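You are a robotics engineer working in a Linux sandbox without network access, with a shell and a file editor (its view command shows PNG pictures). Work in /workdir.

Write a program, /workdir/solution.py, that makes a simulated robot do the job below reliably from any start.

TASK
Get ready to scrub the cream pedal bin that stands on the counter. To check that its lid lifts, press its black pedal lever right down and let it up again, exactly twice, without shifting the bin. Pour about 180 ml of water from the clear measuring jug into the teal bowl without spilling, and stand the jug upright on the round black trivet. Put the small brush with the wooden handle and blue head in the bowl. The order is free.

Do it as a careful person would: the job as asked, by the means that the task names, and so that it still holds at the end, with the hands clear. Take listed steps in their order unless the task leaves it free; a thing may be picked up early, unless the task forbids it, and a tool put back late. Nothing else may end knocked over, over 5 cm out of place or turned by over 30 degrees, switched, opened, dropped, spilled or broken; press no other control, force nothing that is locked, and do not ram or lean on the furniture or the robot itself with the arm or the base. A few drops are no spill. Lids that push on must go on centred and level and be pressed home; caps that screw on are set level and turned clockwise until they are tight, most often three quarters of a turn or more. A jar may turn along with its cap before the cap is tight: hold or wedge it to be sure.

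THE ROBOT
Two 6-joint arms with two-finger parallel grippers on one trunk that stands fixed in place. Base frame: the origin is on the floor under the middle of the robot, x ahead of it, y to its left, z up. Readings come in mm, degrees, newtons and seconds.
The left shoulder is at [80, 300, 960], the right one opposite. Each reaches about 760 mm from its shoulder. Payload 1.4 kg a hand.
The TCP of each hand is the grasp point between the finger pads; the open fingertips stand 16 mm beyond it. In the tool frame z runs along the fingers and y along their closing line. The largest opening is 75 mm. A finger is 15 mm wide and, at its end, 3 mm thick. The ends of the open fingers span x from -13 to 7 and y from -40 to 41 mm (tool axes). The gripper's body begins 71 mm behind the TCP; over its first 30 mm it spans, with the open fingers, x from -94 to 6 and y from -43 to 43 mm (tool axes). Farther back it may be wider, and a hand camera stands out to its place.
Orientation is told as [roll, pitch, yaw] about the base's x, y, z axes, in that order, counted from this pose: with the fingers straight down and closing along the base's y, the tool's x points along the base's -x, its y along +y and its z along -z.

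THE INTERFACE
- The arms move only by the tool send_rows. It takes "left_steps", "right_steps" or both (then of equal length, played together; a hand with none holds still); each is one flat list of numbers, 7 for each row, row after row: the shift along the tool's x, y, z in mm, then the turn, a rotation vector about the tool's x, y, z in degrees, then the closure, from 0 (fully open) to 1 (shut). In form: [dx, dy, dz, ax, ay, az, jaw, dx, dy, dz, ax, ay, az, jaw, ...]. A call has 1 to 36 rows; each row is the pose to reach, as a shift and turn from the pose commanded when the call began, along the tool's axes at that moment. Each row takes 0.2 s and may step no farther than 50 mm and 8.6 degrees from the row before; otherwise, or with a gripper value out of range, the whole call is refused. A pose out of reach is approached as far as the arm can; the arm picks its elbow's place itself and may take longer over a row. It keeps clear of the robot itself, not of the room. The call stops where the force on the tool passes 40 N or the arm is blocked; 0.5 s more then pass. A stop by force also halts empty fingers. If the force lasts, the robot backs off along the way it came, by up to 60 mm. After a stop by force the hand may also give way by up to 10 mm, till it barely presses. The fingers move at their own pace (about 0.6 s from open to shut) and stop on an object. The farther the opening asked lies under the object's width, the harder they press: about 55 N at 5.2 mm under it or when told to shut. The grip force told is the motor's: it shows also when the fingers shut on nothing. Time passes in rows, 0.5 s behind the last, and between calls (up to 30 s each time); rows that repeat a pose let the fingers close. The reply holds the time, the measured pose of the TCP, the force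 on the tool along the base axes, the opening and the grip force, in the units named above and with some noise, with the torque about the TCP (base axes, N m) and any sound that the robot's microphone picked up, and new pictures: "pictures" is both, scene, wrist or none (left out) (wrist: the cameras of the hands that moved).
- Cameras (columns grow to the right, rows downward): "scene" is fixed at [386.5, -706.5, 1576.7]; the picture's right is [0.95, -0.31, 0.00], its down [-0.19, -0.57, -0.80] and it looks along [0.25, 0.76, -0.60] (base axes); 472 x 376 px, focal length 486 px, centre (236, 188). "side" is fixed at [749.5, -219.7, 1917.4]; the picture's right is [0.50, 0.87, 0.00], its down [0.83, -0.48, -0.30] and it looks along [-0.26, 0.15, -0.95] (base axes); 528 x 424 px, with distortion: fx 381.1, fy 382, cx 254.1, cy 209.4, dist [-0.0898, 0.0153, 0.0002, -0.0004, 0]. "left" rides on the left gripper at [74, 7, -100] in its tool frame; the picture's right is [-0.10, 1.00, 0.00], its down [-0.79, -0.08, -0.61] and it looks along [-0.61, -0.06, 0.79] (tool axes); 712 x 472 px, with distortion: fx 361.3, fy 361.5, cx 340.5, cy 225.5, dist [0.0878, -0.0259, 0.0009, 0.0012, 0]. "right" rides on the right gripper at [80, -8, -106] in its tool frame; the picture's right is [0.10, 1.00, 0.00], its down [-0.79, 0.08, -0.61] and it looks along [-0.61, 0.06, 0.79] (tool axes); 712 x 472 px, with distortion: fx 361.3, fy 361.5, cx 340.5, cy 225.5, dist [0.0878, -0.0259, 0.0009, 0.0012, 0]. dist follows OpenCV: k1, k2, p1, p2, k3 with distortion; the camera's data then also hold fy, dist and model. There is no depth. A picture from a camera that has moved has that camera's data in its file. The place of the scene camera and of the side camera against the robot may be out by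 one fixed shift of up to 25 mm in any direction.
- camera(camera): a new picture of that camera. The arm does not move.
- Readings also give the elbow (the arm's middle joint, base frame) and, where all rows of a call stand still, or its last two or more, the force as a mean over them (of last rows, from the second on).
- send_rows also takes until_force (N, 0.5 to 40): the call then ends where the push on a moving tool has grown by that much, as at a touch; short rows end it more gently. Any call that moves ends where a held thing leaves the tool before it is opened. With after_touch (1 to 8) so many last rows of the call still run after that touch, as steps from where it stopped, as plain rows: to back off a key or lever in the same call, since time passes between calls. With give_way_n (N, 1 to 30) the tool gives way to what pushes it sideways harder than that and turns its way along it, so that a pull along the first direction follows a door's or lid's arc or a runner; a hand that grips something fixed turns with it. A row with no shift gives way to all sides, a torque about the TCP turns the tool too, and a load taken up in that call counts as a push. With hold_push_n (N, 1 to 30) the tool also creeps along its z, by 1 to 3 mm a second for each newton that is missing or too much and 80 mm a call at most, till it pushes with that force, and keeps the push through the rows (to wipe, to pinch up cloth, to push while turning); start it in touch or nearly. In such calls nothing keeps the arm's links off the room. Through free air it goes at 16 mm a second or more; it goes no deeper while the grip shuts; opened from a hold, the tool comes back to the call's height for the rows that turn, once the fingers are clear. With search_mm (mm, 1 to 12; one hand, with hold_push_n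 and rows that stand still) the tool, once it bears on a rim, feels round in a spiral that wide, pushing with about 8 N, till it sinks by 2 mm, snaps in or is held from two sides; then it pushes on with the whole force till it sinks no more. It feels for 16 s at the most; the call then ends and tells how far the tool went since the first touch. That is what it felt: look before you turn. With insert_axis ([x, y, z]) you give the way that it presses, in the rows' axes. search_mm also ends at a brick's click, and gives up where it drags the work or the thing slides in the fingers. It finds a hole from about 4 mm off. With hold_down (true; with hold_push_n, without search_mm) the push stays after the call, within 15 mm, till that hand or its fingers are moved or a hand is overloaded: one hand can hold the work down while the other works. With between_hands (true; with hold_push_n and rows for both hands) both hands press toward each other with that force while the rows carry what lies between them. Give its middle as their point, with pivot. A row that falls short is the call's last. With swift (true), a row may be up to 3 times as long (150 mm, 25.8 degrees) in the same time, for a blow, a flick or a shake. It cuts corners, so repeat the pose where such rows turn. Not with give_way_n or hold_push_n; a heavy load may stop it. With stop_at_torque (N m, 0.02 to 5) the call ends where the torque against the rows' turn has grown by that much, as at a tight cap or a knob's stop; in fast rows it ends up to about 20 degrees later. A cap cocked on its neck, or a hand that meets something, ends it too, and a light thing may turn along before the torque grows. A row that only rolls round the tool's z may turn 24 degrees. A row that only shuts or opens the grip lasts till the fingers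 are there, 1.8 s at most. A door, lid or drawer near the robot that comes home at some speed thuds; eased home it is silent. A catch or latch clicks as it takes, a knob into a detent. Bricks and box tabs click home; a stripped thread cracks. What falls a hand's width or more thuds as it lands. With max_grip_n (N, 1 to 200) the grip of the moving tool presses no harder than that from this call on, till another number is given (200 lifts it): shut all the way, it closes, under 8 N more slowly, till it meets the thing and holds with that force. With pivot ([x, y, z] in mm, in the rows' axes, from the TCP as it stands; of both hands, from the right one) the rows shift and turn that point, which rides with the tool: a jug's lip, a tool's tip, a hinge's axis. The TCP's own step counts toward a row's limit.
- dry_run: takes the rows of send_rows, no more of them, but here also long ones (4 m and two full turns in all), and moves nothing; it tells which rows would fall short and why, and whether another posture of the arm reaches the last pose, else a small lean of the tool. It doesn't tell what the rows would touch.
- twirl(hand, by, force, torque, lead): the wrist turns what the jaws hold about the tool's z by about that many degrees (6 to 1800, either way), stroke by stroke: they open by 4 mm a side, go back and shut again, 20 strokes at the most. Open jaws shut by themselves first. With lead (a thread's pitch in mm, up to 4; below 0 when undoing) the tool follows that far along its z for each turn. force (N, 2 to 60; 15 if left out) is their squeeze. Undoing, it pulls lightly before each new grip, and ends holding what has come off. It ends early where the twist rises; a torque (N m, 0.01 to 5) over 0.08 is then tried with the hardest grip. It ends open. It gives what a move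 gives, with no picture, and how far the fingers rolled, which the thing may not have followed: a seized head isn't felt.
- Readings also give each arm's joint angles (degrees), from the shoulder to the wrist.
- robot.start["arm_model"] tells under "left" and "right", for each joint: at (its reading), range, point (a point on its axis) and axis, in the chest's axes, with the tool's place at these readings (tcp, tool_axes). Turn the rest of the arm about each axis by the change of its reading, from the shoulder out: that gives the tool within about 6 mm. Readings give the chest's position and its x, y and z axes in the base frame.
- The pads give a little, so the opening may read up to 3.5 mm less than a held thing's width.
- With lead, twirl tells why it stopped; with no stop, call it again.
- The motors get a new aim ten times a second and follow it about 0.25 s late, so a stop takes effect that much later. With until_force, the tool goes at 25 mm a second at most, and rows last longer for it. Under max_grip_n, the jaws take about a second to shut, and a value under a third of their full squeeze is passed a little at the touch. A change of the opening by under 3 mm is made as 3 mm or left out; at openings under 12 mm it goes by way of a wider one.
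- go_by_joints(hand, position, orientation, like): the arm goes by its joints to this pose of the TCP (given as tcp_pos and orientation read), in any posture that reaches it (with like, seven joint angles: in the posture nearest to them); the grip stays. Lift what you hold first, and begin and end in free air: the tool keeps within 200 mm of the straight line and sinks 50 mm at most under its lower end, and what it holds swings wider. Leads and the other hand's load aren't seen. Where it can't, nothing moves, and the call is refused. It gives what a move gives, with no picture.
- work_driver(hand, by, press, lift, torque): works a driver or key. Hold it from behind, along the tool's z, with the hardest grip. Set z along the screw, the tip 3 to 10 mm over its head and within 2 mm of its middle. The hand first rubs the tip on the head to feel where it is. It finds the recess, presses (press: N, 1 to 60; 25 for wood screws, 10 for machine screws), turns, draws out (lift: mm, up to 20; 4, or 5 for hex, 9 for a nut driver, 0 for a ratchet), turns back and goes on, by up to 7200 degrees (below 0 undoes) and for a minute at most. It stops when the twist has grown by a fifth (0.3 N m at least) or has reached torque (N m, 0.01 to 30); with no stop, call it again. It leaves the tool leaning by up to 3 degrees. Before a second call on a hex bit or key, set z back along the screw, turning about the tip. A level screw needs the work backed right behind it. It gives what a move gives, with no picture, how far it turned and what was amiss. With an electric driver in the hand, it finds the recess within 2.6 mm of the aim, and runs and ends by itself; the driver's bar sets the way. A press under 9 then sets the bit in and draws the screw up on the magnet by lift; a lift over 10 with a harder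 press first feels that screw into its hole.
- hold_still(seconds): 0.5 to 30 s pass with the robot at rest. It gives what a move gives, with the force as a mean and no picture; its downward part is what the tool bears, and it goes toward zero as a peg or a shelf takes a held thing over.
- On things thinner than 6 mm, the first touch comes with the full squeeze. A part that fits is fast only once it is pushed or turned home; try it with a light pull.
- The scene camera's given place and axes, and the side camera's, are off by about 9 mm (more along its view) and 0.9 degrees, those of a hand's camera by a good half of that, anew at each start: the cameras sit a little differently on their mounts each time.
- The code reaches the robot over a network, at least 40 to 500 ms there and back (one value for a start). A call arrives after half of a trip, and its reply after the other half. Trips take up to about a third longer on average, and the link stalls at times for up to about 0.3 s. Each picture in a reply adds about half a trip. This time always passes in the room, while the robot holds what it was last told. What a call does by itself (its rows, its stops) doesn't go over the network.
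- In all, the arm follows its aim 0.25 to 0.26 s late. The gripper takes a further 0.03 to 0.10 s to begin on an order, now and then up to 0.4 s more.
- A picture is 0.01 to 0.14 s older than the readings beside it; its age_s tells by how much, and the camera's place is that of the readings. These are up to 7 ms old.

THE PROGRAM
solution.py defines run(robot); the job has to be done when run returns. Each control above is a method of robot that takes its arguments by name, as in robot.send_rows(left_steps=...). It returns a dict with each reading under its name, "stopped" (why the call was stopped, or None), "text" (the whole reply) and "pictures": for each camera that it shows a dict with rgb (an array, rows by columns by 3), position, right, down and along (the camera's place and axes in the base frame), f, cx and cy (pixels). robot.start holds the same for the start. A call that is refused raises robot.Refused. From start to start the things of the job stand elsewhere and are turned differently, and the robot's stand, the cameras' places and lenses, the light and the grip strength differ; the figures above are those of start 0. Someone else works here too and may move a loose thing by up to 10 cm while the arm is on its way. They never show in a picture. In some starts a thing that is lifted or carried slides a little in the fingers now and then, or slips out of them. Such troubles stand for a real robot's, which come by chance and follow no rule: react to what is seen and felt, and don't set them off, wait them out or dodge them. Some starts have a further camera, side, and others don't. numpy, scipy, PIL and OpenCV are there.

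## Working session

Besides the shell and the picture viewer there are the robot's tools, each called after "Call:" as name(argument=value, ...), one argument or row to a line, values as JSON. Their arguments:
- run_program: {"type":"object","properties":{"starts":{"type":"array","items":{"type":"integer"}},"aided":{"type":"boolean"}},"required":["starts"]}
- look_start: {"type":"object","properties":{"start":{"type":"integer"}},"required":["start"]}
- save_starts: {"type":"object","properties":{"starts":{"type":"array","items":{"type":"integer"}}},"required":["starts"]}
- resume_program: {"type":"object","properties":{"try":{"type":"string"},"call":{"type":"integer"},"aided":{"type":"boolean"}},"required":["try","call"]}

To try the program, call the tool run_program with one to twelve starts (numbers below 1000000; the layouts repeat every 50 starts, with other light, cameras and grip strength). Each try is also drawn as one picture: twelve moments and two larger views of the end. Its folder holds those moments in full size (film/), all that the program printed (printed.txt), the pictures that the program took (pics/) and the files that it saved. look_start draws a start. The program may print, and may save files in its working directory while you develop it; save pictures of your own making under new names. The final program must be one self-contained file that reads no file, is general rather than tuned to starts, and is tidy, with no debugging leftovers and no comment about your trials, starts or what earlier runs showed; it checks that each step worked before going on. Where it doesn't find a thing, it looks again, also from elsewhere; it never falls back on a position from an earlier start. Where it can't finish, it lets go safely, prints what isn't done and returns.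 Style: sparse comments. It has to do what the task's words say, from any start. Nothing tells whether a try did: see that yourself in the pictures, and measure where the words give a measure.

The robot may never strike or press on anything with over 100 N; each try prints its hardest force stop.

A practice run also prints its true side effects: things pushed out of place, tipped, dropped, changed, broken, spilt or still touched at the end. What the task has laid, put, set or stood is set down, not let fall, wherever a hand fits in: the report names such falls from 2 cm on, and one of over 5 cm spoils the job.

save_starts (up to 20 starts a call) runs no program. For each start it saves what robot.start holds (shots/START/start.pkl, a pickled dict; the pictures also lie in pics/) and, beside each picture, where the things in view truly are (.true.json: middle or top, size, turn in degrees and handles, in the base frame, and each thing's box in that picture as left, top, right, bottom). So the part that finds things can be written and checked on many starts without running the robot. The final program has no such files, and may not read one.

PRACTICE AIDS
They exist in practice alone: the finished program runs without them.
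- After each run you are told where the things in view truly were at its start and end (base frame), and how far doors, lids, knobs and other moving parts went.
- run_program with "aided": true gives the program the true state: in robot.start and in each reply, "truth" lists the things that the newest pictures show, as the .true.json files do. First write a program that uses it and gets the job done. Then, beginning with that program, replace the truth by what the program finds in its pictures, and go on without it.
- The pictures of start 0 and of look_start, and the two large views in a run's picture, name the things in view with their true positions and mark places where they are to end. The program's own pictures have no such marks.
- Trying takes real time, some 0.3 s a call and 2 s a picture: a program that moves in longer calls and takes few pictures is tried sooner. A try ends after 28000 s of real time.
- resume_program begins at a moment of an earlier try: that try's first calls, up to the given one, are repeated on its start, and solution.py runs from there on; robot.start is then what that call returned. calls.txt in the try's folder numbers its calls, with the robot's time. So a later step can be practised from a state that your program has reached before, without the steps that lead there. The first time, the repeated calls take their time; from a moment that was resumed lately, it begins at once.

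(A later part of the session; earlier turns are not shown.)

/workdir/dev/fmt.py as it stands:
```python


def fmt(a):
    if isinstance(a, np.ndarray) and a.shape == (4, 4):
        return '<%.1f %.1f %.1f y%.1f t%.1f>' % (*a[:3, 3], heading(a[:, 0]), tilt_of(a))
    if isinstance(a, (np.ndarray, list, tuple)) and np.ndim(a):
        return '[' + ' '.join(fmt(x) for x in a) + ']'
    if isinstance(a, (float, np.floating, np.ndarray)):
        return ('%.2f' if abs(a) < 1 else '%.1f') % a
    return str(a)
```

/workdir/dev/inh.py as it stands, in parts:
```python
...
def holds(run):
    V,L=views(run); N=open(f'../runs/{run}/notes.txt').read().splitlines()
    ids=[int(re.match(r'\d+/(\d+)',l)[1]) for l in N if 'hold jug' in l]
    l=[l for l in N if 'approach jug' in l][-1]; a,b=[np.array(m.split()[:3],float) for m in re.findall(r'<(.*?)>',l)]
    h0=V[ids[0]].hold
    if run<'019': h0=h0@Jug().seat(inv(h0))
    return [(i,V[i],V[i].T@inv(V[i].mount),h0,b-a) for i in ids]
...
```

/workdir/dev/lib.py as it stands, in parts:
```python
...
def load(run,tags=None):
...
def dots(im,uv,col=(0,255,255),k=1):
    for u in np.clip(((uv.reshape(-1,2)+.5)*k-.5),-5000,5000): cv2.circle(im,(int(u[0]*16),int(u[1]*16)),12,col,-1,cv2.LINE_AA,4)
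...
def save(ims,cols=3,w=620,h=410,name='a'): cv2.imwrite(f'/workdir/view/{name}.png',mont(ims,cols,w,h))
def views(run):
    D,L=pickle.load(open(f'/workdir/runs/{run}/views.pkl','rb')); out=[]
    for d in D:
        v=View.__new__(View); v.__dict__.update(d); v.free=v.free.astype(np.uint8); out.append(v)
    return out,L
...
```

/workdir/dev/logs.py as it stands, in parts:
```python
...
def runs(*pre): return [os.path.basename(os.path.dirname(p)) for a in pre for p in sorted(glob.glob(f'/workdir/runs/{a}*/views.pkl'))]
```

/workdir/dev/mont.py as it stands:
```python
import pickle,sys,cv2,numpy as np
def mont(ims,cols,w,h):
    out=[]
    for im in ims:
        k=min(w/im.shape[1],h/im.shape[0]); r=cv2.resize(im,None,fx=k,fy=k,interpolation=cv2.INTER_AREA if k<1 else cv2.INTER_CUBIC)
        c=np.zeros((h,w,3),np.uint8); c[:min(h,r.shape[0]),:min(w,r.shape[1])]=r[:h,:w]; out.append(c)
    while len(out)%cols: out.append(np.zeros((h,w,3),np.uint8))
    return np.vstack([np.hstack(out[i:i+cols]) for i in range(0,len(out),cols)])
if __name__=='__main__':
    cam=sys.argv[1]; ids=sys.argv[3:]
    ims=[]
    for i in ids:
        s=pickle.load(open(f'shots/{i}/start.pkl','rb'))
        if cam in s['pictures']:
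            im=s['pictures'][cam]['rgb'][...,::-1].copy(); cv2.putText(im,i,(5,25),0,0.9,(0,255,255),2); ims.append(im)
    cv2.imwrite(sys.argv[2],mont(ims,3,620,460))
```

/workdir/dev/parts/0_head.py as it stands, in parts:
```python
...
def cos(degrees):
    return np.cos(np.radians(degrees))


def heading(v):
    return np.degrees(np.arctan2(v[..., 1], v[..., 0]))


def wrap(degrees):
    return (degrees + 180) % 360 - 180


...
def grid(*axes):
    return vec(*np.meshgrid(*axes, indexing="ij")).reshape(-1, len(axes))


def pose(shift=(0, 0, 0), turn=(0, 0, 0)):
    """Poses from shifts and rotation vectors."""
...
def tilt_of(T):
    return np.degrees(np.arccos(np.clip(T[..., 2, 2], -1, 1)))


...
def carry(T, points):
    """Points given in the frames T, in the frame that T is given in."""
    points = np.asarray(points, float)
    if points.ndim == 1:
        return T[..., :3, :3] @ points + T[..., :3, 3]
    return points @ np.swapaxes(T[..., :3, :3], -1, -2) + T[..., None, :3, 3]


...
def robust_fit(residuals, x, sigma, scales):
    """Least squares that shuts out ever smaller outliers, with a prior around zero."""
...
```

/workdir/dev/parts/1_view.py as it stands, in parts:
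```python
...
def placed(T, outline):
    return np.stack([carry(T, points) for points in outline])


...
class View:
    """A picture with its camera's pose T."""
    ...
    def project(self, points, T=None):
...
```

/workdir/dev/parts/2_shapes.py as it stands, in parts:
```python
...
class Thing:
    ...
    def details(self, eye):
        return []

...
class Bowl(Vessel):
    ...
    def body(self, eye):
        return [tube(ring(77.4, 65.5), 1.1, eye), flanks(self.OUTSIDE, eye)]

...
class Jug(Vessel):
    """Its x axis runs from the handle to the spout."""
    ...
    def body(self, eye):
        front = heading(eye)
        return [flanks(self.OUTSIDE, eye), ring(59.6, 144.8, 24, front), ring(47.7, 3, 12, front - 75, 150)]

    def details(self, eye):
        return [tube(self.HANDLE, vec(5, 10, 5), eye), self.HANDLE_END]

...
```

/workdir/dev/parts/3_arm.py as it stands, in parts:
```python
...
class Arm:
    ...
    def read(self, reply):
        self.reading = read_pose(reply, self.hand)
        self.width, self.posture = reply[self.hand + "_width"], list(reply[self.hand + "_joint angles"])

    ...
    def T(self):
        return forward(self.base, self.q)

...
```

View /workdir/runs/038_start113/film.png

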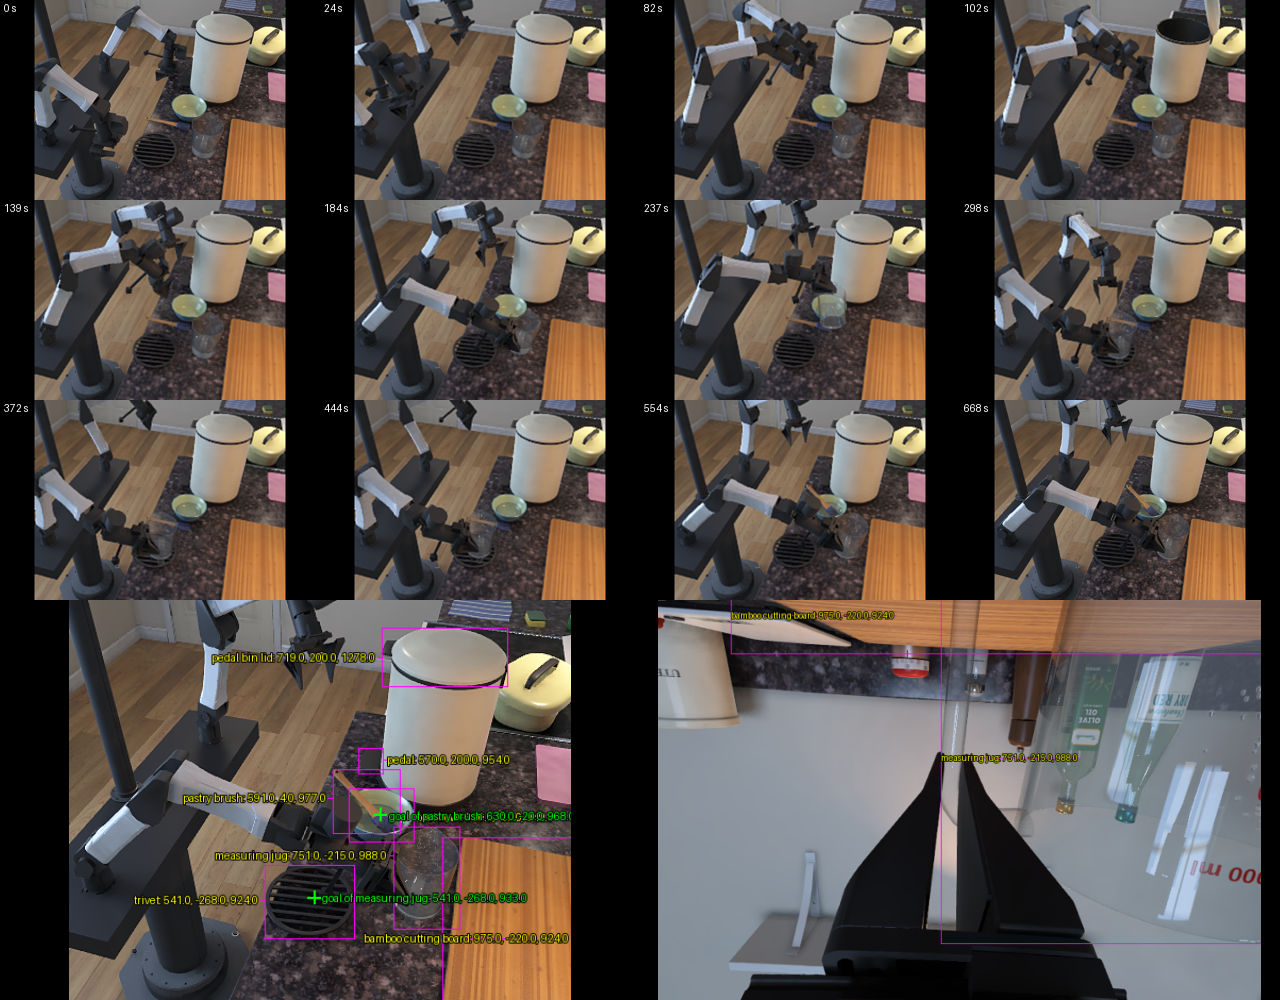

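```bash
cd /workdir && cat dev/lib.py dev/t29.py; cat dev/parts/1_view.py
```

```text
import glob,pickle,sys,time
for _f in sorted(glob.glob('/workdir/dev/parts/*.py')): exec(compile(open(_f).read(),_f,'exec'))
from mont import mont
exec(open('/workdir/dev/fmt.py').read())
QUIET=[False]
def note(*a):
    if not QUIET[0]: print(*map(fmt,a))
np.set_printoptions(precision=1,suppress=True,linewidth=200)
def load(run,tags=None):
    out=[]
    for tag,r,c in pickle.load(open(f'/workdir/runs/{run}/log.pkl','rb')):
        if 'left_tcp_pos' in r: last=r
        for n,p in r['pictures'].items():
            if n in('left','right') and (tags is None or tag in tags) and tag!='start':
                v=View(p); v.hand=n; v.tag=tag; v.truth={x['name']:x for x in r.get('truth',[]) if 'centre' in x}; out.append(v)
                v.joints=inverse(BASES[n],read_pose(last,n)); v.mount=inv(read_pose(last,n))@v.T; v.width=last[n+'_width']
    return out
def hide_hand(v):
    for s in(1,-1): v.hide((FINGER+v.width/2*Y)*vec(1,s,1),v.mount)
    v.hide(PALM,v.mount)
def cal(n):
    V=load(f'004_start{n}',['move']); C=pickle.load(open(f'/workdir/dev/cal_004_start{n}.pkl','rb'))[1]; M=pickle.load(open('/workdir/dev/ties.pkl','rb'))[n][3]
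    for v,c,m in zip(V,C,M): v.T=c; v.mount=m; hide_hand(v)
    return V
def start_truth(n):
    import json
    t={}
    for c in('scene','side'):
        for x in json.load(open(f'/workdir/shots/{n%50}/pics/000_{c}.true.json'))['things']:
            t[x['name']]=dict(x,centre=x.get('centre',x.get('top')))
    j=t['measuring jug']; az=wrap(j['yaw']+180)
    return dict(jug=np.r_[np.array(j['centre'][:2])+16.5*vec(cos(az),sin(az)),az],bowl=np.array(t['teal bowl']['centre'][:2]),trivet=np.r_[t['trivet']['centre'][:2],t['trivet']['yaw']],brush=np.r_[t['pastry brush']['centre'][:2],t['pastry brush']['yaw']],bin=np.array(t['pedal']['centre'][:2])+[150,0])
def rect(v,P):
    uv=np.clip(v.project(P),-9,9999).astype(np.float32); return cv2.remap(v.rgb[...,::-1].copy(),uv[...,0],uv[...,1],cv2.INTER_CUBIC)
def dots(im,uv,col=(0,255,255),k=1):
    for u in np.clip(((uv.reshape(-1,2)+.5)*k-.5),-5000,5000): cv2.circle(im,(int(u[0]*16),int(u[1]*16)),12,col,-1,cv2.LINE_AA,4)
def crop(v,pts,w=620,h=410,draw=True,pad=12,gamma=0.75,extra=None):
    uv=v.project(pts.reshape(-1,3)); lo=np.clip(uv.min(0)-pad,0,[690,450]); hi=np.clip(uv.max(0)+pad,lo+20,[711,471]); k=min(w/(hi-lo)[0],h/(hi-lo)[1]); c=(lo+hi)/2
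    A=np.array([[-k,0,w/2+k*c[0]],[0,-k,h/2+k*c[1]]]); im=cv2.warpAffine((255*(v.rgb[...,::-1]/255)**gamma).astype(np.uint8),A,(w,h),flags=cv2.INTER_CUBIC)
    if draw: dots(im,uv@A[:,:2].T+A[:,2])
    if extra is not None: dots(im,v.project(extra.reshape(-1,3))@A[:,:2].T+A[:,2],(0,0,255))
    return im
def plane(v,o,a,b,ra,rb,k=4,tick=10,gamma=.75):
    A,B=np.meshgrid(np.arange(*ra,1/k),np.arange(rb[1],rb[0],-1/k)); im=rect(v,o+A[...,None]*a+B[...,None]*b); im=(255*(im/255)**gamma).astype(np.uint8)
    for x in range(ra[0],ra[1],tick):
        for y in range(rb[0],rb[1],tick): cv2.circle(im,(int((x-ra[0])*k),int((rb[1]-y)*k)),2 if x%50==0 and y%50==0 else 1,(0,0,255) if x==0 or y==0 else (0,255,255),-1)
    return im
def save(ims,cols=3,w=620,h=410,name='a'): cv2.imwrite(f'/workdir/view/{name}.png',mont(ims,cols,w,h))
def views(run):
    D,L=pickle.load(open(f'/workdir/runs/{run}/views.pkl','rb')); out=[]
    for d in D:
        v=View.__new__(View); v.__dict__.update(d); v.free=v.free.astype(np.uint8); out.append(v)
    return out,L
View.shows=lambda s,p:sample(s.free,s.project(p))
from lib import *
import re
for run in ('014_start0','014_start8','010_start2'):
    V,L=views(run); j=Jug()
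    ids=[int(re.match(r'\d+/(\d+)',l)[1]) for l in open(f'../runs/{run}/notes.txt') if 'hold jug' in l]
    h0=V[ids[0]].hold; print(run)
    for i in range(ids[0],ids[-1]+2):
        v=V[i]
        if v.hand!=V[ids[0]].hand: continue
        A=v.T@inv(v.mount); T=A@h0
        tr=[x for x in v.truth if x['name']=='measuring jug'][0]
        def res(x):
            U=T@pose((-96,0,81))@pose(x[:3],x[3:])@pose((96,0,-81))
            box=carry(U,grid((-103,70),(-60,60),(0,145)))[:,2]
            return np.r_[carry(U,(-16.5,0,72.5))-tr['centre'],carry(U,(-96.5,0,81))-tr['handles'][0],tilt_of(U)-tr['tilt'],wrap(heading(U[:,0])-tr['yaw']-180)*cos(tr['tilt']), .5*(box.max()-box.min()-np.diff(tr['foot_top_z']))]
        x=robust_fit(res,np.zeros(6)+.1,np.ones(6)*10,[30]*4+[5]*8)
        note(i,x[:3],x[3:],abs(res(x)).max())

# ---------------------------------------------------------------- pictures

# The open right hand as its own camera sees it, in the tool frame; the left is its mirror image.
HAND_OUTLINE = (
    [(-24.3, -58.3, -68.1), (3.8, -61.8, -68.1), (5.9, -60.4, -62.5), (5.7, -60.4, -51), (7, -58.6, -47.4),
     (6.6, -44.2, -12), (6.3, -39.6, 15.7), (4.7, -37.4, 16.6), (-5.5, -37.4, 16.7), (-19.1, -37.5, 1.9),
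     (-41.1, -37.8, -33.4)],
    [(7.4, -24.5, -63.2), (7.6, -5.7, -63.3), (5.8, -3.2, -63.2), (3.2, -2, -63.2), (1.3, -2.3, -69.4)],
    [(0.6, -1.5, -69.7), (0.5, 18.8, -69.7)],
    [(-51.1, 37.6, -45.7), (-19.1, 37.5, 1.3), (-5.5, 37.4, 16.7), (4.7, 37.5, 16.6), (6.2, 39.5, 15.7),
     (6.7, 44.1, -12), (7.8, 60.2, -54), (8.1, 60, -62), (-36, 59.9, -62.1)])
FINGER = np.array([(6, 0, 17), (-6, 0, 17), (7, 2, 16), (8, 23, -50), (8, 24, -70), (8, 0, -70), (-19, 0, 2),
                   (-67, 0, -70), (-67, 23, -70)], float)
PALM = grid((-90, 8), (-62, 62), (-125, -63))
ONE = 4096  # stands for 1.0 in a layer


def sample(image, pixels):
    flat = np.clip(pixels, -9, 9999).reshape(-1, pixels.shape[-2], 2).astype(np.float32)
    return cv2.remap(image, flat, None, cv2.INTER_LINEAR).reshape(pixels.shape[:-1] + image.shape[2:])


def line(corners, step=4.0):
    """Points along a line through the corners, each with a second point that gives its direction."""
    corners = np.asarray(corners, float)
    run = np.r_[0, np.cumsum(norm(np.diff(corners, axis=0), axis=1))]
    count = max(1, round(run[-1] / step))
    at = (np.arange(count) + 0.5) * run[-1] / count + vec(0, 0.1)[:, None]
    return vec(*(np.interp(at, run, part) for part in corners.T))


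def lines(*parts):
    return np.concatenate(parts, -2)


def placed(T, outline):
    return np.stack([carry(T, points) for points in outline])


def layer(count):
    """Keep only the latest few images that a method makes, and as short integers, to save memory."""
    return lambda make: lru_cache(count)(lambda *key: np.round(ONE * make(*key)).astype(np.int16))


class View:
    """A picture with its camera's pose T."""

    def __init__(self, picture):
        self.rgb = np.ascontiguousarray(picture["rgb"], np.uint8)
        self.focal = vec(picture["f"], picture.get("fy", picture["f"]))
        self.centre = vec(picture["cx"], picture["cy"])
        self.dist = np.array(picture.get("dist", np.zeros(5)), float)
        axes = Rotation.from_matrix(vec(picture["right"], picture["down"], picture["along"]))
        self.T = pose(picture["position"], axes.as_rotvec(degrees=True))
        self.free = np.ones(self.rgb.shape[:2], np.uint8)

    @property
    def eye(self):
        return self.T[:3, 3]

    def project(self, points, T=None):
        p = carry(inv(self.T if T is None else T), points)
        depth = np.maximum(p[..., 2], 1.0)
        x, y = p[..., 0] / depth, p[..., 1] / depth
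        k1, k2, p1, p2, k3 = self.dist
        r = np.minimum(x * x + y * y, 2.0)
        gain = 1 + r * (k1 + r * (k2 + r * k3)) + np.clip(2 * (p1 * y + p2 * x), -0.1, 0.1)
        return vec(x * gain + p2 * r, y * gain + p1 * r) * self.focal + self.centre

    def rays(self, pixels):
        flat = ((pixels - self.centre) / self.focal).reshape(-1, 1, 2)
        flat = cv2.undistortPointsIter(flat, np.eye(3), self.dist, None, None, (3, 20, 1e-7))[:, 0]
        return vec(flat[:, 0], flat[:, 1], 1)

    def hide(self, points, T=None):
        """Leave out what lies behind the hull of these points."""
        hull = cv2.convexHull(np.clip(self.project(points, T), -4000, 4000).round().astype(np.int32))
        cv2.fillConvexPoly(self.free, hull, 0)
        cv2.polylines(self.free, [hull], True, 0, 7)

    @cached_property
    def features(self):
        grey = cv2.cvtColor(self.rgb, cv2.COLOR_RGB2GRAY)
        grey = (255 * (grey / max(grey.max(), 1)) ** 0.7).astype(np.uint8)
        sift = cv2.SIFT_create(2000, contrastThreshold=0.012)
        keys, marks = sift.detectAndCompute(grey, self.free)
        if len(keys) < 2:
            return np.ones((2, 3)), np.zeros((2, 128))
        return self.rays(np.array([key.pt for key in keys])), np.float16(np.sqrt(marks / marks.sum(1, keepdims=True)))

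    @layer(10)
    def edges(self):
        """Edge directions as doubled angles, so that speckle cancels; faint edges count like strong ones."""
        image = cv2.GaussianBlur(np.sqrt(self.rgb + np.float32(10)), (0, 0), 0.7)
        across, down = cv2.Scharr(image, -1, 1, 0), cv2.Scharr(image, -1, 0, 1)
        power = (across ** 2 + down ** 2).sum(2)
        scale = power + cv2.GaussianBlur(power, (0, 0), 3) + 3 * np.percentile(power, 20) + 0.1
        return np.dstack([(down ** 2 - across ** 2).sum(2) / scale, -2 * (across * down).sum(2) / scale])

    @layer(10)
    def redness(self):
        """How far each pixel stands out in red from those around it."""
        light = np.log(cv2.GaussianBlur(self.rgb + np.float32(10), (0, 0), 0.5))
        red = light[..., 0] - light[..., 1]
        red -= cv2.GaussianBlur(red, (0, 0), 5)
        return red / np.sqrt(red ** 2 + cv2.GaussianBlur(red ** 2, (0, 0), 4) + 0.02 ** 2)

    @layer(10)
    def tints(self):
        light = np.log(cv2.GaussianBlur(self.rgb, (0, 0), 1.2) + np.float32(6))
        tints = light[..., ::2] - light[..., 1:2]
        return np.dstack([tints - np.median(tints, (0, 1)), light[..., 1] - np.percentile(light[..., 1], 90)])

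    @layer(24)
    def softened(self, source, blur):
        return cv2.GaussianBlur(np.float32(source(self).T * self.free.T).T, (0, 0), blur) / ONE

    # Each test tells for each point how well it fits, up to 1, and whether it is in the picture.

    def resembles(self, points, tint):
        """A tint is the logarithm of red over green, blue over green and brightness."""
        pixels = self.project(points)
        off, shown = (sample(self.tints(), pixels) / ONE - tint) / vec(0.22, 0.2, 0.8), sample(self.free, pixels)
        return np.exp(-0.5 * (off ** 2).sum(-1)) * shown, shown

    def printed(self, points, legible, blur):
        pixels = self.project(points)
        return legible * sample(self.softened(View.redness, blur), pixels) / ONE, legible * sample(self.free, pixels)

    def follows(self, outline, blur):
        pixels, ahead = self.project(outline)
        (x, y), edge = np.moveaxis(unit(ahead - pixels), -1, 0), sample(self.softened(View.edges, blur), pixels) / ONE
        return edge[..., 0] * (x * x - y * y) + edge[..., 1] * 2 * x * y, sample(self.free, pixels)


def matches(a, b, most=120):
    """The rays of two views toward the same spots."""
    (rays_a, marks_a), (rays_b, marks_b) = a.features, b.features
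    likeness = np.float32(marks_a) @ np.float32(marks_b).T
    index, partner = np.arange(len(likeness)), likeness.argmax(1)
    first, mutual = likeness[index, partner], likeness.max(0)[partner]
    likeness[index, partner] = 0
    good = (first == mutual) & (1 - first < 0.65 * (1 - likeness.max(1)))
    pairs = np.stack([rays_a[good], rays_b[partner[good]]], 1)
    if len(pairs) < 20:
        return pairs[:0]
    _, fits = cv2.findEssentialMat(pairs[:, 0, :2].copy(), pairs[:, 1, :2].copy(), np.eye(3), cv2.RANSAC, 0.999, 0.003)
    if fits is None or fits.sum() < 15:
        return pairs[:0]
    return np.random.default_rng(0).permutation(pairs[fits[:, 0] > 0])[:most]


class Ties:
    """Spots seen in pairs of views."""

    def __init__(self, views, pairs):
        found = [matches(views[a], views[b]) for a, b in pairs]
        self.rays = np.concatenate(found)
        self.views = np.repeat(pairs, [len(rays) for rays in found], axis=0)
        self.on_counter = np.zeros(len(self.rays), bool)

    def sights(self, cameras):
        T = cameras[self.views.T]
        return (*unit(np.einsum("knij,nkj->kni", T[..., :3, :3], self.rays)), *T[..., :3, 3])

    def errors(self, cameras):
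        """In about pixels: how far the rays pass each other, and how far they meet off the counter."""
        a, b, eye_a, eye_b = self.sights(cameras)
        normal_a, normal_b = np.cross(eye_b - eye_a, a), np.cross(eye_b - eye_a, b)
        passing = (normal_a * b).sum(1) / np.sqrt((normal_a ** 2 + normal_b ** 2).sum(1) + 1)
        spot = eye_a + a * ((COUNTER - eye_a[:, 2]) / np.minimum(a[:, 2], -0.01))[:, None]
        height = (np.cross(unit(spot - eye_b), b) * unit(normal_b)).sum(1)
        return 500 * np.r_[passing, 0.7 * height[self.on_counter]]

    def find_counter(self, cameras, doubt=24):
        """Mark the spots that lie in one nearly level plane at about the counter's height; gives their x."""
        a, b, eye_a, eye_b = self.sights(cameras)
        normal = np.cross(b, np.cross(a, b))
        depth = ((eye_b - eye_a) * normal).sum(1) / ((a * normal).sum(1) + 1e-9)
        x, y, z = (eye_a + a * depth[:, None]).T
        slack = 0.7 + abs(depth * a[:, 2]) / (500 * norm(normal, axis=1) + 1)

        def lying_in(plane):
            height, along, across = plane.T[..., None]
            above = z - height - along * (x - np.median(x)) - across * (y - np.median(y))
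            return (abs(above) < slack) & (a[:, 2] < -0.12)

        planes = grid(*(np.arange(-n, n + 1) for n in (doubt, doubt // 2, doubt // 4))) / vec(1, 400, 400) + COUNTER * X
        self.on_counter = lying_in(peaks(lambda plane: lying_in(plane).mean(1), planes, 1, 1)[0])
        return x[self.on_counter]


def fit_mount(hand, views, mount):
    """The camera's true pose on the hand, from the outline of the open fingers."""
    side = 1 if hand == "right" else -1
    outline = (lines(*map(line, HAND_OUTLINE)) * vec(1, side, 1))[::side]
    mean = np.log(np.mean([view.rgb for view in views], (0, 3)) + 15).astype(np.float32)

    def contrast(x, image, reach):
        here, ahead = (views[0].project(points, mount @ pose(x[:, :3], x[:, 3:])) for points in outline)
        out = reach * unit(ahead - here)[..., ::-1] * vec(1, -1)
        outer, inner = sample(image, here + out), sample(image, here - out)
        steps = np.where(np.minimum(outer, inner) < 2.7, 0.4, np.tanh(1.5 * (outer - inner)))
        return steps.mean(1) - 0.003 * (x[:, 3:] ** 2).sum(1)

    rough = cv2.GaussianBlur(mean, (0, 0), 4)
    guesses = grid(np.arange(-15, 16, 3), np.arange(-15, 16, 3), np.arange(-32, 33, 4), 0, 0, 0)
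    x = peaks(lambda x: contrast(x, rough, 7), guesses, 1, 1)[0]
    for reach in (4, 1):
        image = cv2.GaussianBlur(mean, (0, 0), 0.7 * reach)
        x, score = climb(lambda x: contrast(x, image, reach), x, (*reach * vec(0.4, 0.4, 0.6), 0.3, 0.3, 0.3), 20)
    return mount @ pose(x[:3], x[3:]) if score > 0.15 else mount
```

```bash
cd /workdir && grep -l "in_hand" dev/*.py | xargs ls -lt | head; cat dev/spy.py; cat dev/logs.py; ls runs | wc -l; du -sh runs; df -h /workdir | tail -1
```

```text
-rw-r--r-- 1 agent agent 4076 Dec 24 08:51 dev/mock.py
-rw-r--r-- 1 agent agent  646 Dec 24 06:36 dev/t55.py
-rw-r--r-- 1 agent agent  477 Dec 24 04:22 dev/t36.py
-rw-r--r-- 1 agent agent  495 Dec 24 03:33 dev/p.py
-rw-r--r-- 1 agent agent 1117 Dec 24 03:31 dev/t28.py


# ---- dev only
import pickle, time, traceback
VIEWS = []; LOG = []; TAG = ['']
NAMES = {'jug': 'measuring jug', 'bowl': 'teal bowl', 'brush': 'pastry brush', 'trivet': 'trivet', 'bin': 'pedal bin'}
def true_of(name):
    for x in (LOG[-1][2].get('truth') or []) if LOG else []:
        if x['name'] == NAMES[name] and 'centre' in x:
            c, yaw = np.array(x['centre']), x['yaw']
            if name == 'jug' and x['tilt'] < 10: yaw = wrap(yaw + 180); c = c + vec(16.5 * cos(yaw), 16.5 * sin(yaw), -72)
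            if name == 'brush': c = c + 74 * vec(cos(yaw) * cos(x['tilt']), sin(yaw) * cos(x['tilt']), -sin(x['tilt'])) - 5.5 * Z
            return 'TRUE<%.0f %.0f %.0f y%.0f t%.0f>' % (*c, yaw, x['tilt'])
    return ''
def note(*a):
    if a[0] == 'STEP': TAG[0] = a[1].split()[0]
    t = true_of(a[1]) if len(a) > 1 and isinstance(a[1], str) and a[1] in NAMES and a[0] not in ('look_at', 'water') else ''
    with open('notes.txt', 'a') as f: print('%d/%d' % (len(LOG), len(VIEWS) - 1), *map(fmt, a), t, file=f)
def pedal(arm):
    return [x.get('now') for x in LOG[-1][2].get('truth') or [] if x['name'] == 'pedal']
_picture = Arm.picture
def _pic(self):
    v = _picture(self); v.tag = TAG[0]; v.n = len(LOG); v.truth = LOG[-1][2].get('truth'); v.hold = self.hold; v.mount = self.mount; VIEWS.append(v); return v
Arm.picture = _pic
_play = Arm.play
def _pl(self, way, push=0.0):
    try: _play(self, way, push)
    finally: LOG[-1][1].update(hand=self.hand, aim=self.aim, q=self.q, trim=self.trim, sense=self.sense, base=self.base, held=self.held and self.held.name, hold=self.hold)
Arm.play = _pl
class Spy:
    def __init__(s, robot): s.r = robot; s.start = robot.start; s.Refused = robot.Refused
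    def __getattr__(s, n):
        def f(**kw):
            r = getattr(s.r, n)(**kw); LOG.append((n, {k: v for k, v in kw.items() if 'steps' not in k}, {k: v for k, v in r.items() if k != 'pictures'}))
            if r.get('sound'): note('SOUND', r['sound'])
            if r.get('stopped'): note('STOPPED', r['stopped'])
            return r
        return f
_run = run
def run(robot):
    t = time.process_time()
    try: _run(Spy(robot))
    finally:
        pickle.dump(([dict({k: x for k, x in v.__dict__.items() if k not in ('arm', 'blurred', 'edges', 'features', 'free', 'tints', 'redness')}, hand=v.arm.hand, free=v.free > 0) for v in VIEWS], LOG), open('views.pkl', 'wb'))
        note('cpu', round(time.process_time() - t), 'time', LOG[-1][2].get('t'))
import pickle,glob,os,sys
def log(run):
    lp=f'/tmp/{run}.log.pkl'
    if not os.path.exists(lp): pickle.dump(pickle.load(open(f'/workdir/runs/{run}/views.pkl','rb'))[1],open(lp,'wb'))
    return pickle.load(open(lp,'rb'))
def runs(*pre): return [os.path.basename(os.path.dirname(p)) for a in pre for p in sorted(glob.glob(f'/workdir/runs/{a}*/views.pkl'))]
97
6.9G	runs
/dev/vda        252G  9.7G   72G  12% /
```

```bash
cd /workdir/dev && cat > t70.py <<'E'
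from lib import *
V,L=views('038_start113'); j=Jug(); ims=[]
for i in (20,22,24,26,29,30):
    v=V[i]; A=v.T@inv(v.mount); T=A@v.hold; eye=carry(inv(T),v.eye)
    im=np.ascontiguousarray(v.rgb[...,::-1]); 
    P=np.concatenate([placed(T,o)[0] for o in j.body(eye)+j.details(eye)]+[carry(T,j.prints[0])])
    dots(im,v.project(P)); ims.append(np.ascontiguousarray(im[::-1,::-1]))
save(ims,3,712,472)
E
python t70.py
```

```text
(no output)
```

View /workdir/view/a.png

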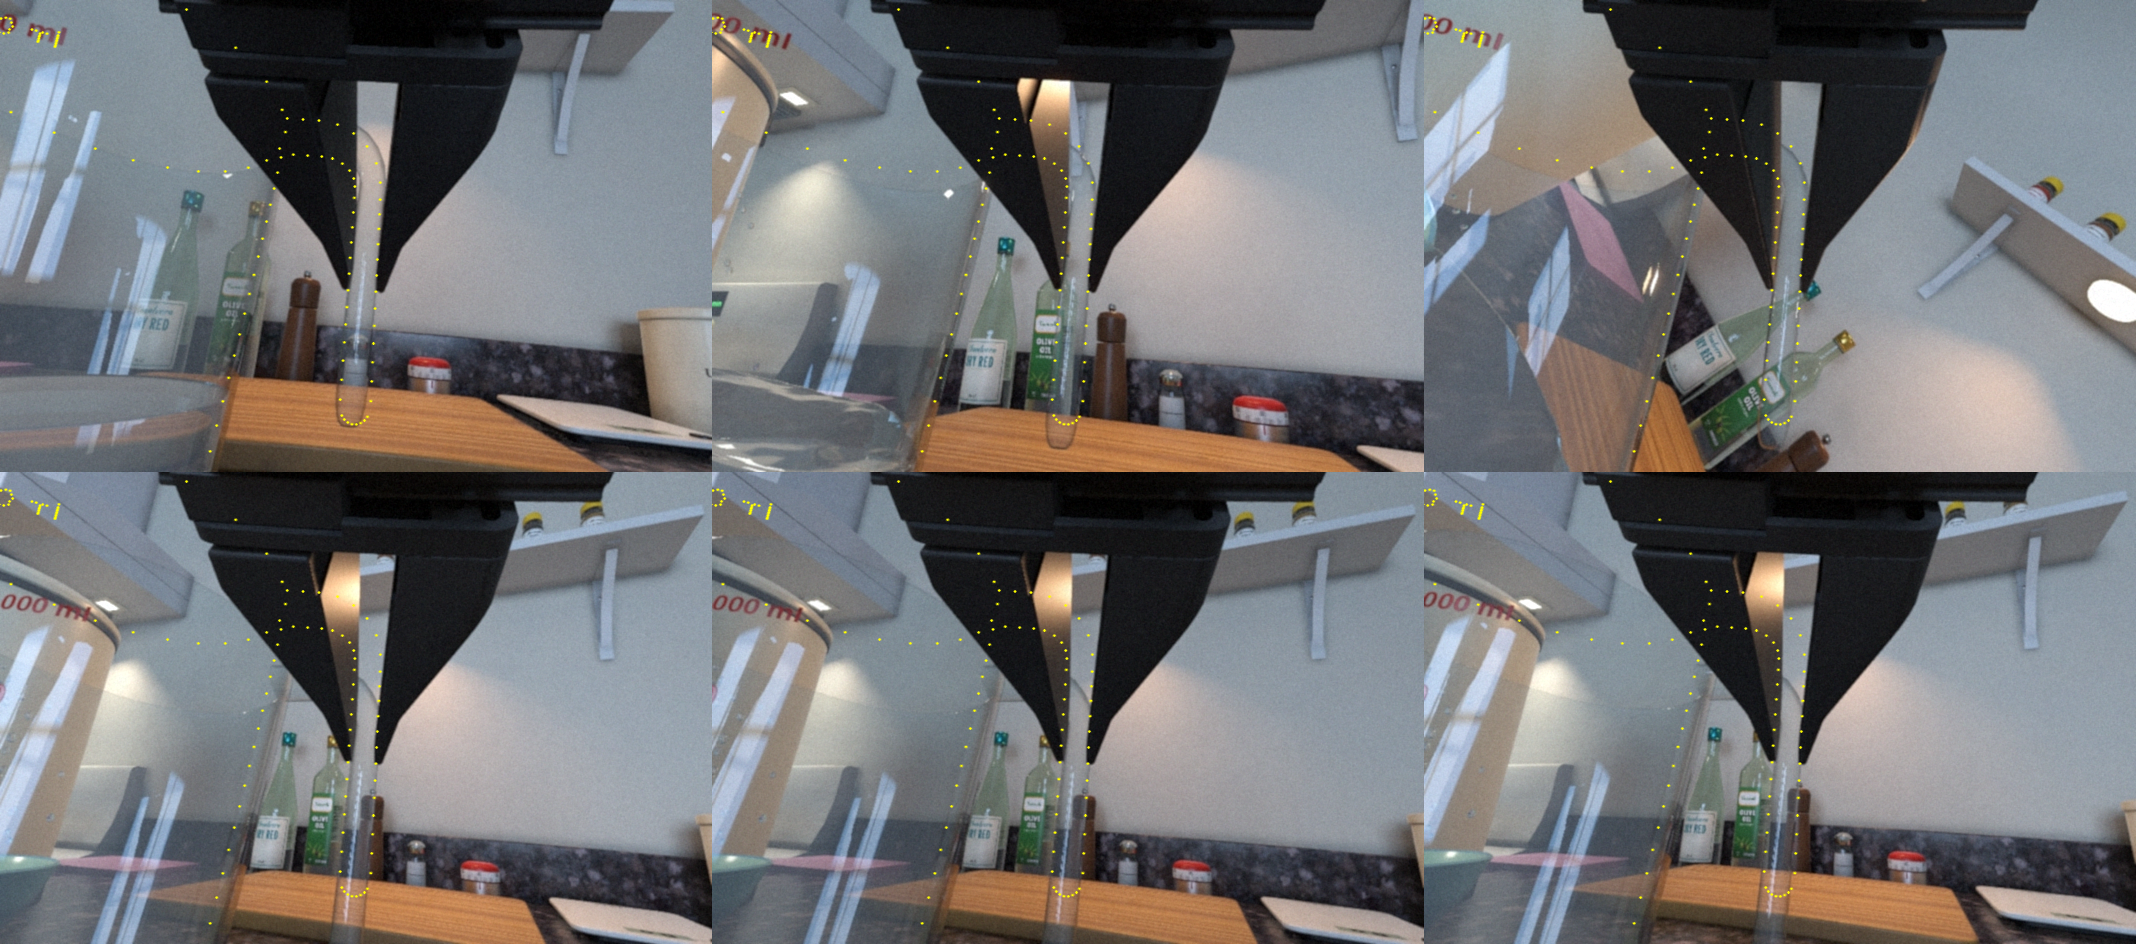

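```bash
cd /workdir/dev && cat > t71.py <<'E'
from lib import *
import re,os
from logs import runs
out=[]
for run in runs('02','03'):
    p=f'../runs/{run}/notes.txt'
    if not os.path.exists(p) or run[:3] in('035','036'): continue
    lines_=open(p).read().splitlines()
    if not any('hold jug' in l for l in lines_): continue
    V,L=views(run); h0=None; row=[]
    for l in lines_:
        if 'gripped jug' in l: h0=None
        if 'hold jug' not in l: continue
        i=int(re.match(r'\d+/(\d+)',l)[1]); v=V[i]
        if h0 is None: h0=v.hold; x0=None
        A=v.T@inv(v.mount); T=A@h0
        tr=[x for x in v.truth or [] if x['name']=='measuring jug']
        if not tr: continue
        tr=tr[0]
        def res(x):
            U=T@pose((-96,0,81))@pose(x[:3],x[3:])@pose((96,0,-81))
            box=carry(U,grid((-103,70),(-60,60),(0,145)))[:,2]
            return np.r_[carry(U,(-16.5,0,72.5))-tr['centre']+off,carry(U,(-96.5,0,81))-tr['handles'][0]+off,tilt_of(U)-tr['tilt'],wrap(heading(U[:,0])-tr['yaw']-180)*cos(tr['tilt']), .5*(box.max()-box.min()-np.diff(tr['foot_top_z']))]
        if x0 is None: off=np.array(tr['handles'][0])-carry(T,(-96.5,0,81)); off[2]=0; x0=1
        x=robust_fit(res,np.zeros(6)+.1,np.ones(6)*10,[30]*4+[5]*8)
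        d={k:w for k,w in v.__dict__.items() if k in('rgb','focal','centre','dist','T','free','mount','hold','hand','width')}
        out.append((run,i,d,h0,x)); row.append('%d:%.0f,%.0f/%.0f%s'%(i,x[1],x[2],abs(x[3]),'*' if any(m.startswith(l.split()[0]+' SLID') for m in lines_) else ''))
    print(run,v.hand[0],int(np.sign(inv(h0)[1,3])),*row)
pickle.dump(out,open('/tmp/holds.pkl','wb'))
E
python t71.py
```

```text
020_start102 r 1 20:-0,-2/2 22:-0,-0/1 24:1,-2/3 28:-0,-2/0 31:-0,-2/0
020_start26 r 1 26:0,-4/0 30:1,-3/1 32:-0,-1/0 36:-0,-8/1 39:-0,-9/2
020_start29 r 1 20:0,-3/1 22:0,-3/0 24:-1,-3/4 28:1,-9/1* 31:1,-9/0
020_start55 r -1 28:0,-2/1 30:-1,-9/0 32:-0,-6/1 36:2,-18/1* 39:3,-24/1
028_start17 r 1 20:-0,-4/1 22:1,-2/1 24:1,-4/2 28:1,-5/1 31:1,-4/0
028_start26 r 1 20:-0,-4/1 22:-0,-4/1 24:-0,-4/1 28:-2,-3/1 31:-1,-3/1
028_start58 r -1 20:-0,-2/1 22:-3,-5/0 24:-2,-3/1 28:-1,-3/1 31:-1,-3/1
028_start77 r 1 20:0,-2/1 22:0,-0/1 24:-0,-5/5 28:-0,-1/1 31:-1,-2/1
029_start54 r 1 20:-0,-3/1 22:1,-0/1 24:2,-3/2 28:1,-3/1 31:2,-3/1
029_start59 r 1 20:-0,-2/1 22:0,-1/0 24:-1,-4/3 28:-1,-1/1 31:-1,-2/1
030_start50 r 1 20:-0,-3/1 22:-1,-1/1 24:0,-4/0 28:1,-3/0 31:1,-3/1
030_start51 r 1 20:-0,-5/2 22:-0,-5/1 24:-0,-13/0* 28:-3,-21/3* 31:-3,-21/2
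030_start53 r 1 20:0,-1/1 22:1,-0/1 24:-0,-1/1 28:1,-10/0* 31:1,-10/1
030_start56 r 1 20:-0,-3/1 22:0,-2/1 24:1,-4/2 28:1,-3/1 31:1,-3/1
030_start57 r 1 20:0,-5/1 22:-0,-2/1 24:3,-4/0 28:1,-10/1 31:1,-10/1
030_start60 r 1 20:-0,-3/2 22:-1,0/1 24:0,-4/2 28:-0,-2/1 31:-1,-1/1
031_start61 r 1 20:-0,-2/1 22:0,-1/1 24:-2,-4/5 28:0,-1/0 31:0,-1/0
031_start62 r 1 20:0,-3/1 22:0,-3/1 24:0,-7/0 28:-0,-9/0* 31:1,-10/0
031_start63 r 1 20:-0,-4/2 22:-0,-3/1 24:-1,-4/1 28:1,-3/1 31:1,-2/1
031_start64 r 1 20:-0,-1/1 22:-0,0/1 24:0,-6/4 28:0,-2/1 31:1,-1/1
031_start65 r 1 20:-0,-2/1 22:-0,-1/1 24:-1,-4/0 28:1,-3/1 31:1,-3/0
031_start66 r 1 20:-0,-1/1 22:0,2/1 24:2,-5/1 28:0,-0/0 31:0,-0/0
031_start68 r 1 30:-0,-2/1 32:-0,1/1 34:1,-4/0 38:-0,-9/2* 41:-1,-9/0
031_start69 r 1 20:-0,-5/1 22:-0,-3/1 24:0,-7/0 28:-2,-9/1 31:-1,-9/1*
032_start105 r -1 20:0,-3/1
032_start108 r -1 24:-0,-1/1 26:-0,-10/0* 28:1,-7/0 32:0,-8/0 35:0,-8/1 59:-0,-8/2 60:-1,-8/1* 63:-0,-7/2
032_start118 r 1 20:0,-3/1 22:-1,-0/1 24:1,-4/1 28:0,-2/1 31:-0,-2/1
032_start124 r 1 20:-0,-3/2 22:-1,-4/1 24:-2,-6/0 28:-2,-10/0* 31:-1,-9/0
032_start70 r 1 20:0,-2/1 22:1,-1/1 24:-0,-4/3 28:0,-2/0 31:1,-2/1
032_start71 r 1 20:-0,-1/1 22:-1,-0/1 24:-1,-2/4 28:1,-3/0 31:1,-3/0
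032_start72 r 1 20:-0,-3/2 22:0,-1/1 24:-0,-4/2 28:-0,-2/1 31:0,-2/0
032_start73 r 1 20:-0,-4/1 22:-0,-1/1 24:2,-11/5* 28:-1,-13/4* 31:0,-13/4
033_start105 r -1 8:-0,-2/1 10:-2,-3/0 12:-1,-6/1 16:-1,-14/7* 19:-1,-15/5
034_start155 r -1 20:-0,-2/1 22:-3,-4/1 24:-2,-5/4 28:-1,-6/1* 31:-3,-6/0
034_start158 r -1 20:-0,-2/2 22:-2,-5/1 24:-1,-2/1 29:-2,-5/1 31:-1,-1/1 35:-2,-2/1 38:-1,-2/1
034_start67 r 1 20:-0,-2/1 22:0,-1/1 24:0,-12/1* 28:-1,-13/0 31:-1,-14/1
034_start74 r 1 20:-0,-4/2 22:-1,-1/1 24:0,-11/1* 28:-1,-12/1 31:1,-12/1
034_start75 r 1 20:-0,-3/1 22:0,-2/1 24:-1,-5/2 28:0,-2/1 31:0,-3/2
034_start76 r 1 20:-0,-6/1 22:-0,-6/0 24:-0,-6/3 28:-1,-5/1 31:-2,-5/1
034_start78 r 1 20:0,-4/1 22:0,-1/1 24:1,-6/1 28:-0,-8/1 31:1,-8/1
034_start79 r 1 20:-0,-4/1 22:0,-4/0 24:-1,-4/0 28:0,-2/1 31:1,-3/1
038_start113 r 1 20:-0,-1/2 22:-0,-6/4 24:-1,-7/5 26:-7,-14/2 29:-7,-14/2 30:-7,-24/6 33:-7,-15/2 34:-8,-23/6 37:-7,-16/2 38:-8,-24/5 41:-8,-18/1 42:-9,-24/4 45:-8,-21/0 46:-9,-21/0 49:-10,-24/3 63:-11,-23/2 64:-11,-23/2 65:-11,-23/2 66:-12,-23/2 67:-11,-24/3 68:-11,-23/3
038_start117 r 1 20:0,-3/2 22:1,-1/1 24:0,-4/3 26:-1,-4/1 29:0,-4/1
038_start126 r 1 20:-0,-5/2 22:-0,-5/0 24:0,-5/2 26:-0,-4/0 29:-1,-4/1
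038_start127 r 1 20:1,-7/5 22:1,-6/6 24:0,-10/6 26:-0,-7/6 29:0,-7/6*
038_start129 r 1 20:-0,-3/1 22:-1,-21/2 24:-2,-24/5 26:-1,-21/6 29:-0,-13/2*
038_start153 r 1 20:-0,-1/1 22:0,-1/0 24:-1,-2/0 26:0,-2/0 29:-0,-2/1
038_start205 r -1 20:-0,-2/1 22:-4,-5/2 24:-3,-2/1 26:-3,-4/1 29:-4,-4/1
038_start224 r 1 20:-0,-4/2 22:-0,-2/2 24:-0,-6/0 26:0,-3/1 29:0,-3/0
```

```bash
cd /workdir/dev && grep "hold jug" ../runs/038_start129/notes.txt ../runs/038_start127/notes.txt | cut -c1-200; cat > t70.py <<'E'
from lib import *
j=Jug(); ims=[]
H=pickle.load(open('/tmp/holds.pkl','rb'))
def mk(d):
    v=View.__new__(View); v.__dict__.update(d); return v
for a in sys.argv[1:]:
    r,i=a.split(':')
    run,i,d,h0,x=[h for h in H if h[0]==r[:3]+'_start'+r[3:] and h[1]==int(i)][0]
    v=mk(d); A=v.T@inv(v.mount); T=A@h0; eye=carry(inv(T),v.eye)
    im=np.ascontiguousarray(v.rgb[...,::-1]); 
    P=np.concatenate([placed(T,o)[0] for o in j.body(eye)+j.details(eye)]+[carry(T,j.prints[0])])
    dots(im,v.project(P)); ims.append(np.ascontiguousarray(im[::-1,::-1]))
save(ims,3,712,472)
E
python t70.py 038129:20 038129:22 038129:26 038127:20 038127:26 038205:20
```

```text
../runs/038_start129/notes.txt:79/20 hold jug <728.7 -172.5 945.7 y91.7 t2.9> 0.28 0.28 [-0.86 0.12 0.75] [0.72 0.98 -0.89] TRUE<737 -169 945 y91 t2>
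../runs/038_start129/notes.txt:90/22 hold jug <683.6 -131.8 951.0 y109.6 t5.1> 0.14 0.13 [0.13 5.4 -12.7] [-3.1 1.1 0.06] TRUE<691 -156 1001 y-66 t12>
../runs/038_start129/notes.txt:113/24 hold jug <681.5 -152.1 984.3 y110.8 t51.8> 0.22 0.19 [0.56 -1.8 -16.4] [4.4 -0.28 0.01] TRUE<676 -114 1037 y-68 t53>
../runs/038_start129/notes.txt:141/26 hold jug <561.0 -282.7 946.6 y109.8 t7.0> 0.26 0.20 [0.84 -0.55 -18.2] [6.5 -0.61 0.00] TRUE<574 -282 944 y110 t6>
../runs/038_start129/notes.txt:148/29 hold jug <567.4 -282.1 952.0 y109.5 t4.6> 0.26 0.20 [0.64 -1.4 -16.9] [4.7 -0.56 -0.49] TRUE<576 -282 948 y110 t6>
../runs/038_start127/notes.txt:70/20 hold jug <562.9 -194.1 950.9 y96.1 t6.4> 0.27 0.23 [-0.32 0.22 -5.0] [6.5 -0.80 1.8] TRUE<559 -202 950 y95 t6>
../runs/038_start127/notes.txt:76/22 hold jug <586.3 -148.4 951.0 y131.3 t6.2> 0.27 0.25 [0.09 -0.43 -3.8] [6.3 -0.25 1.6] TRUE<581 -154 949 y130 t6>
../runs/038_start127/notes.txt:79/24 hold jug <608.9 -149.8 995.3 y128.0 t52.4> 0.22 0.16 [0.24 -5.7 -6.4] [2.7 -0.53 -1.6] TRUE<563 -131 1052 y-49 t54>
../runs/038_start127/notes.txt:90/26 hold jug <412.6 -234.0 962.3 y139.2 t5.2> 0.21 0 [-0.12 -2.4 -6.3] [4.6 -1.1 -0.56] TRUE<402 -242 961 y140 t7>
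../runs/038_start127/notes.txt:95/29 hold jug <407.4 -241.1 962.5 y141.7 t6.7> 0.26 0.20 [-0.18 -0.43 -5.3] [6.2 -0.55 1.9] TRUE<403 -242 961 y139 t7>
```

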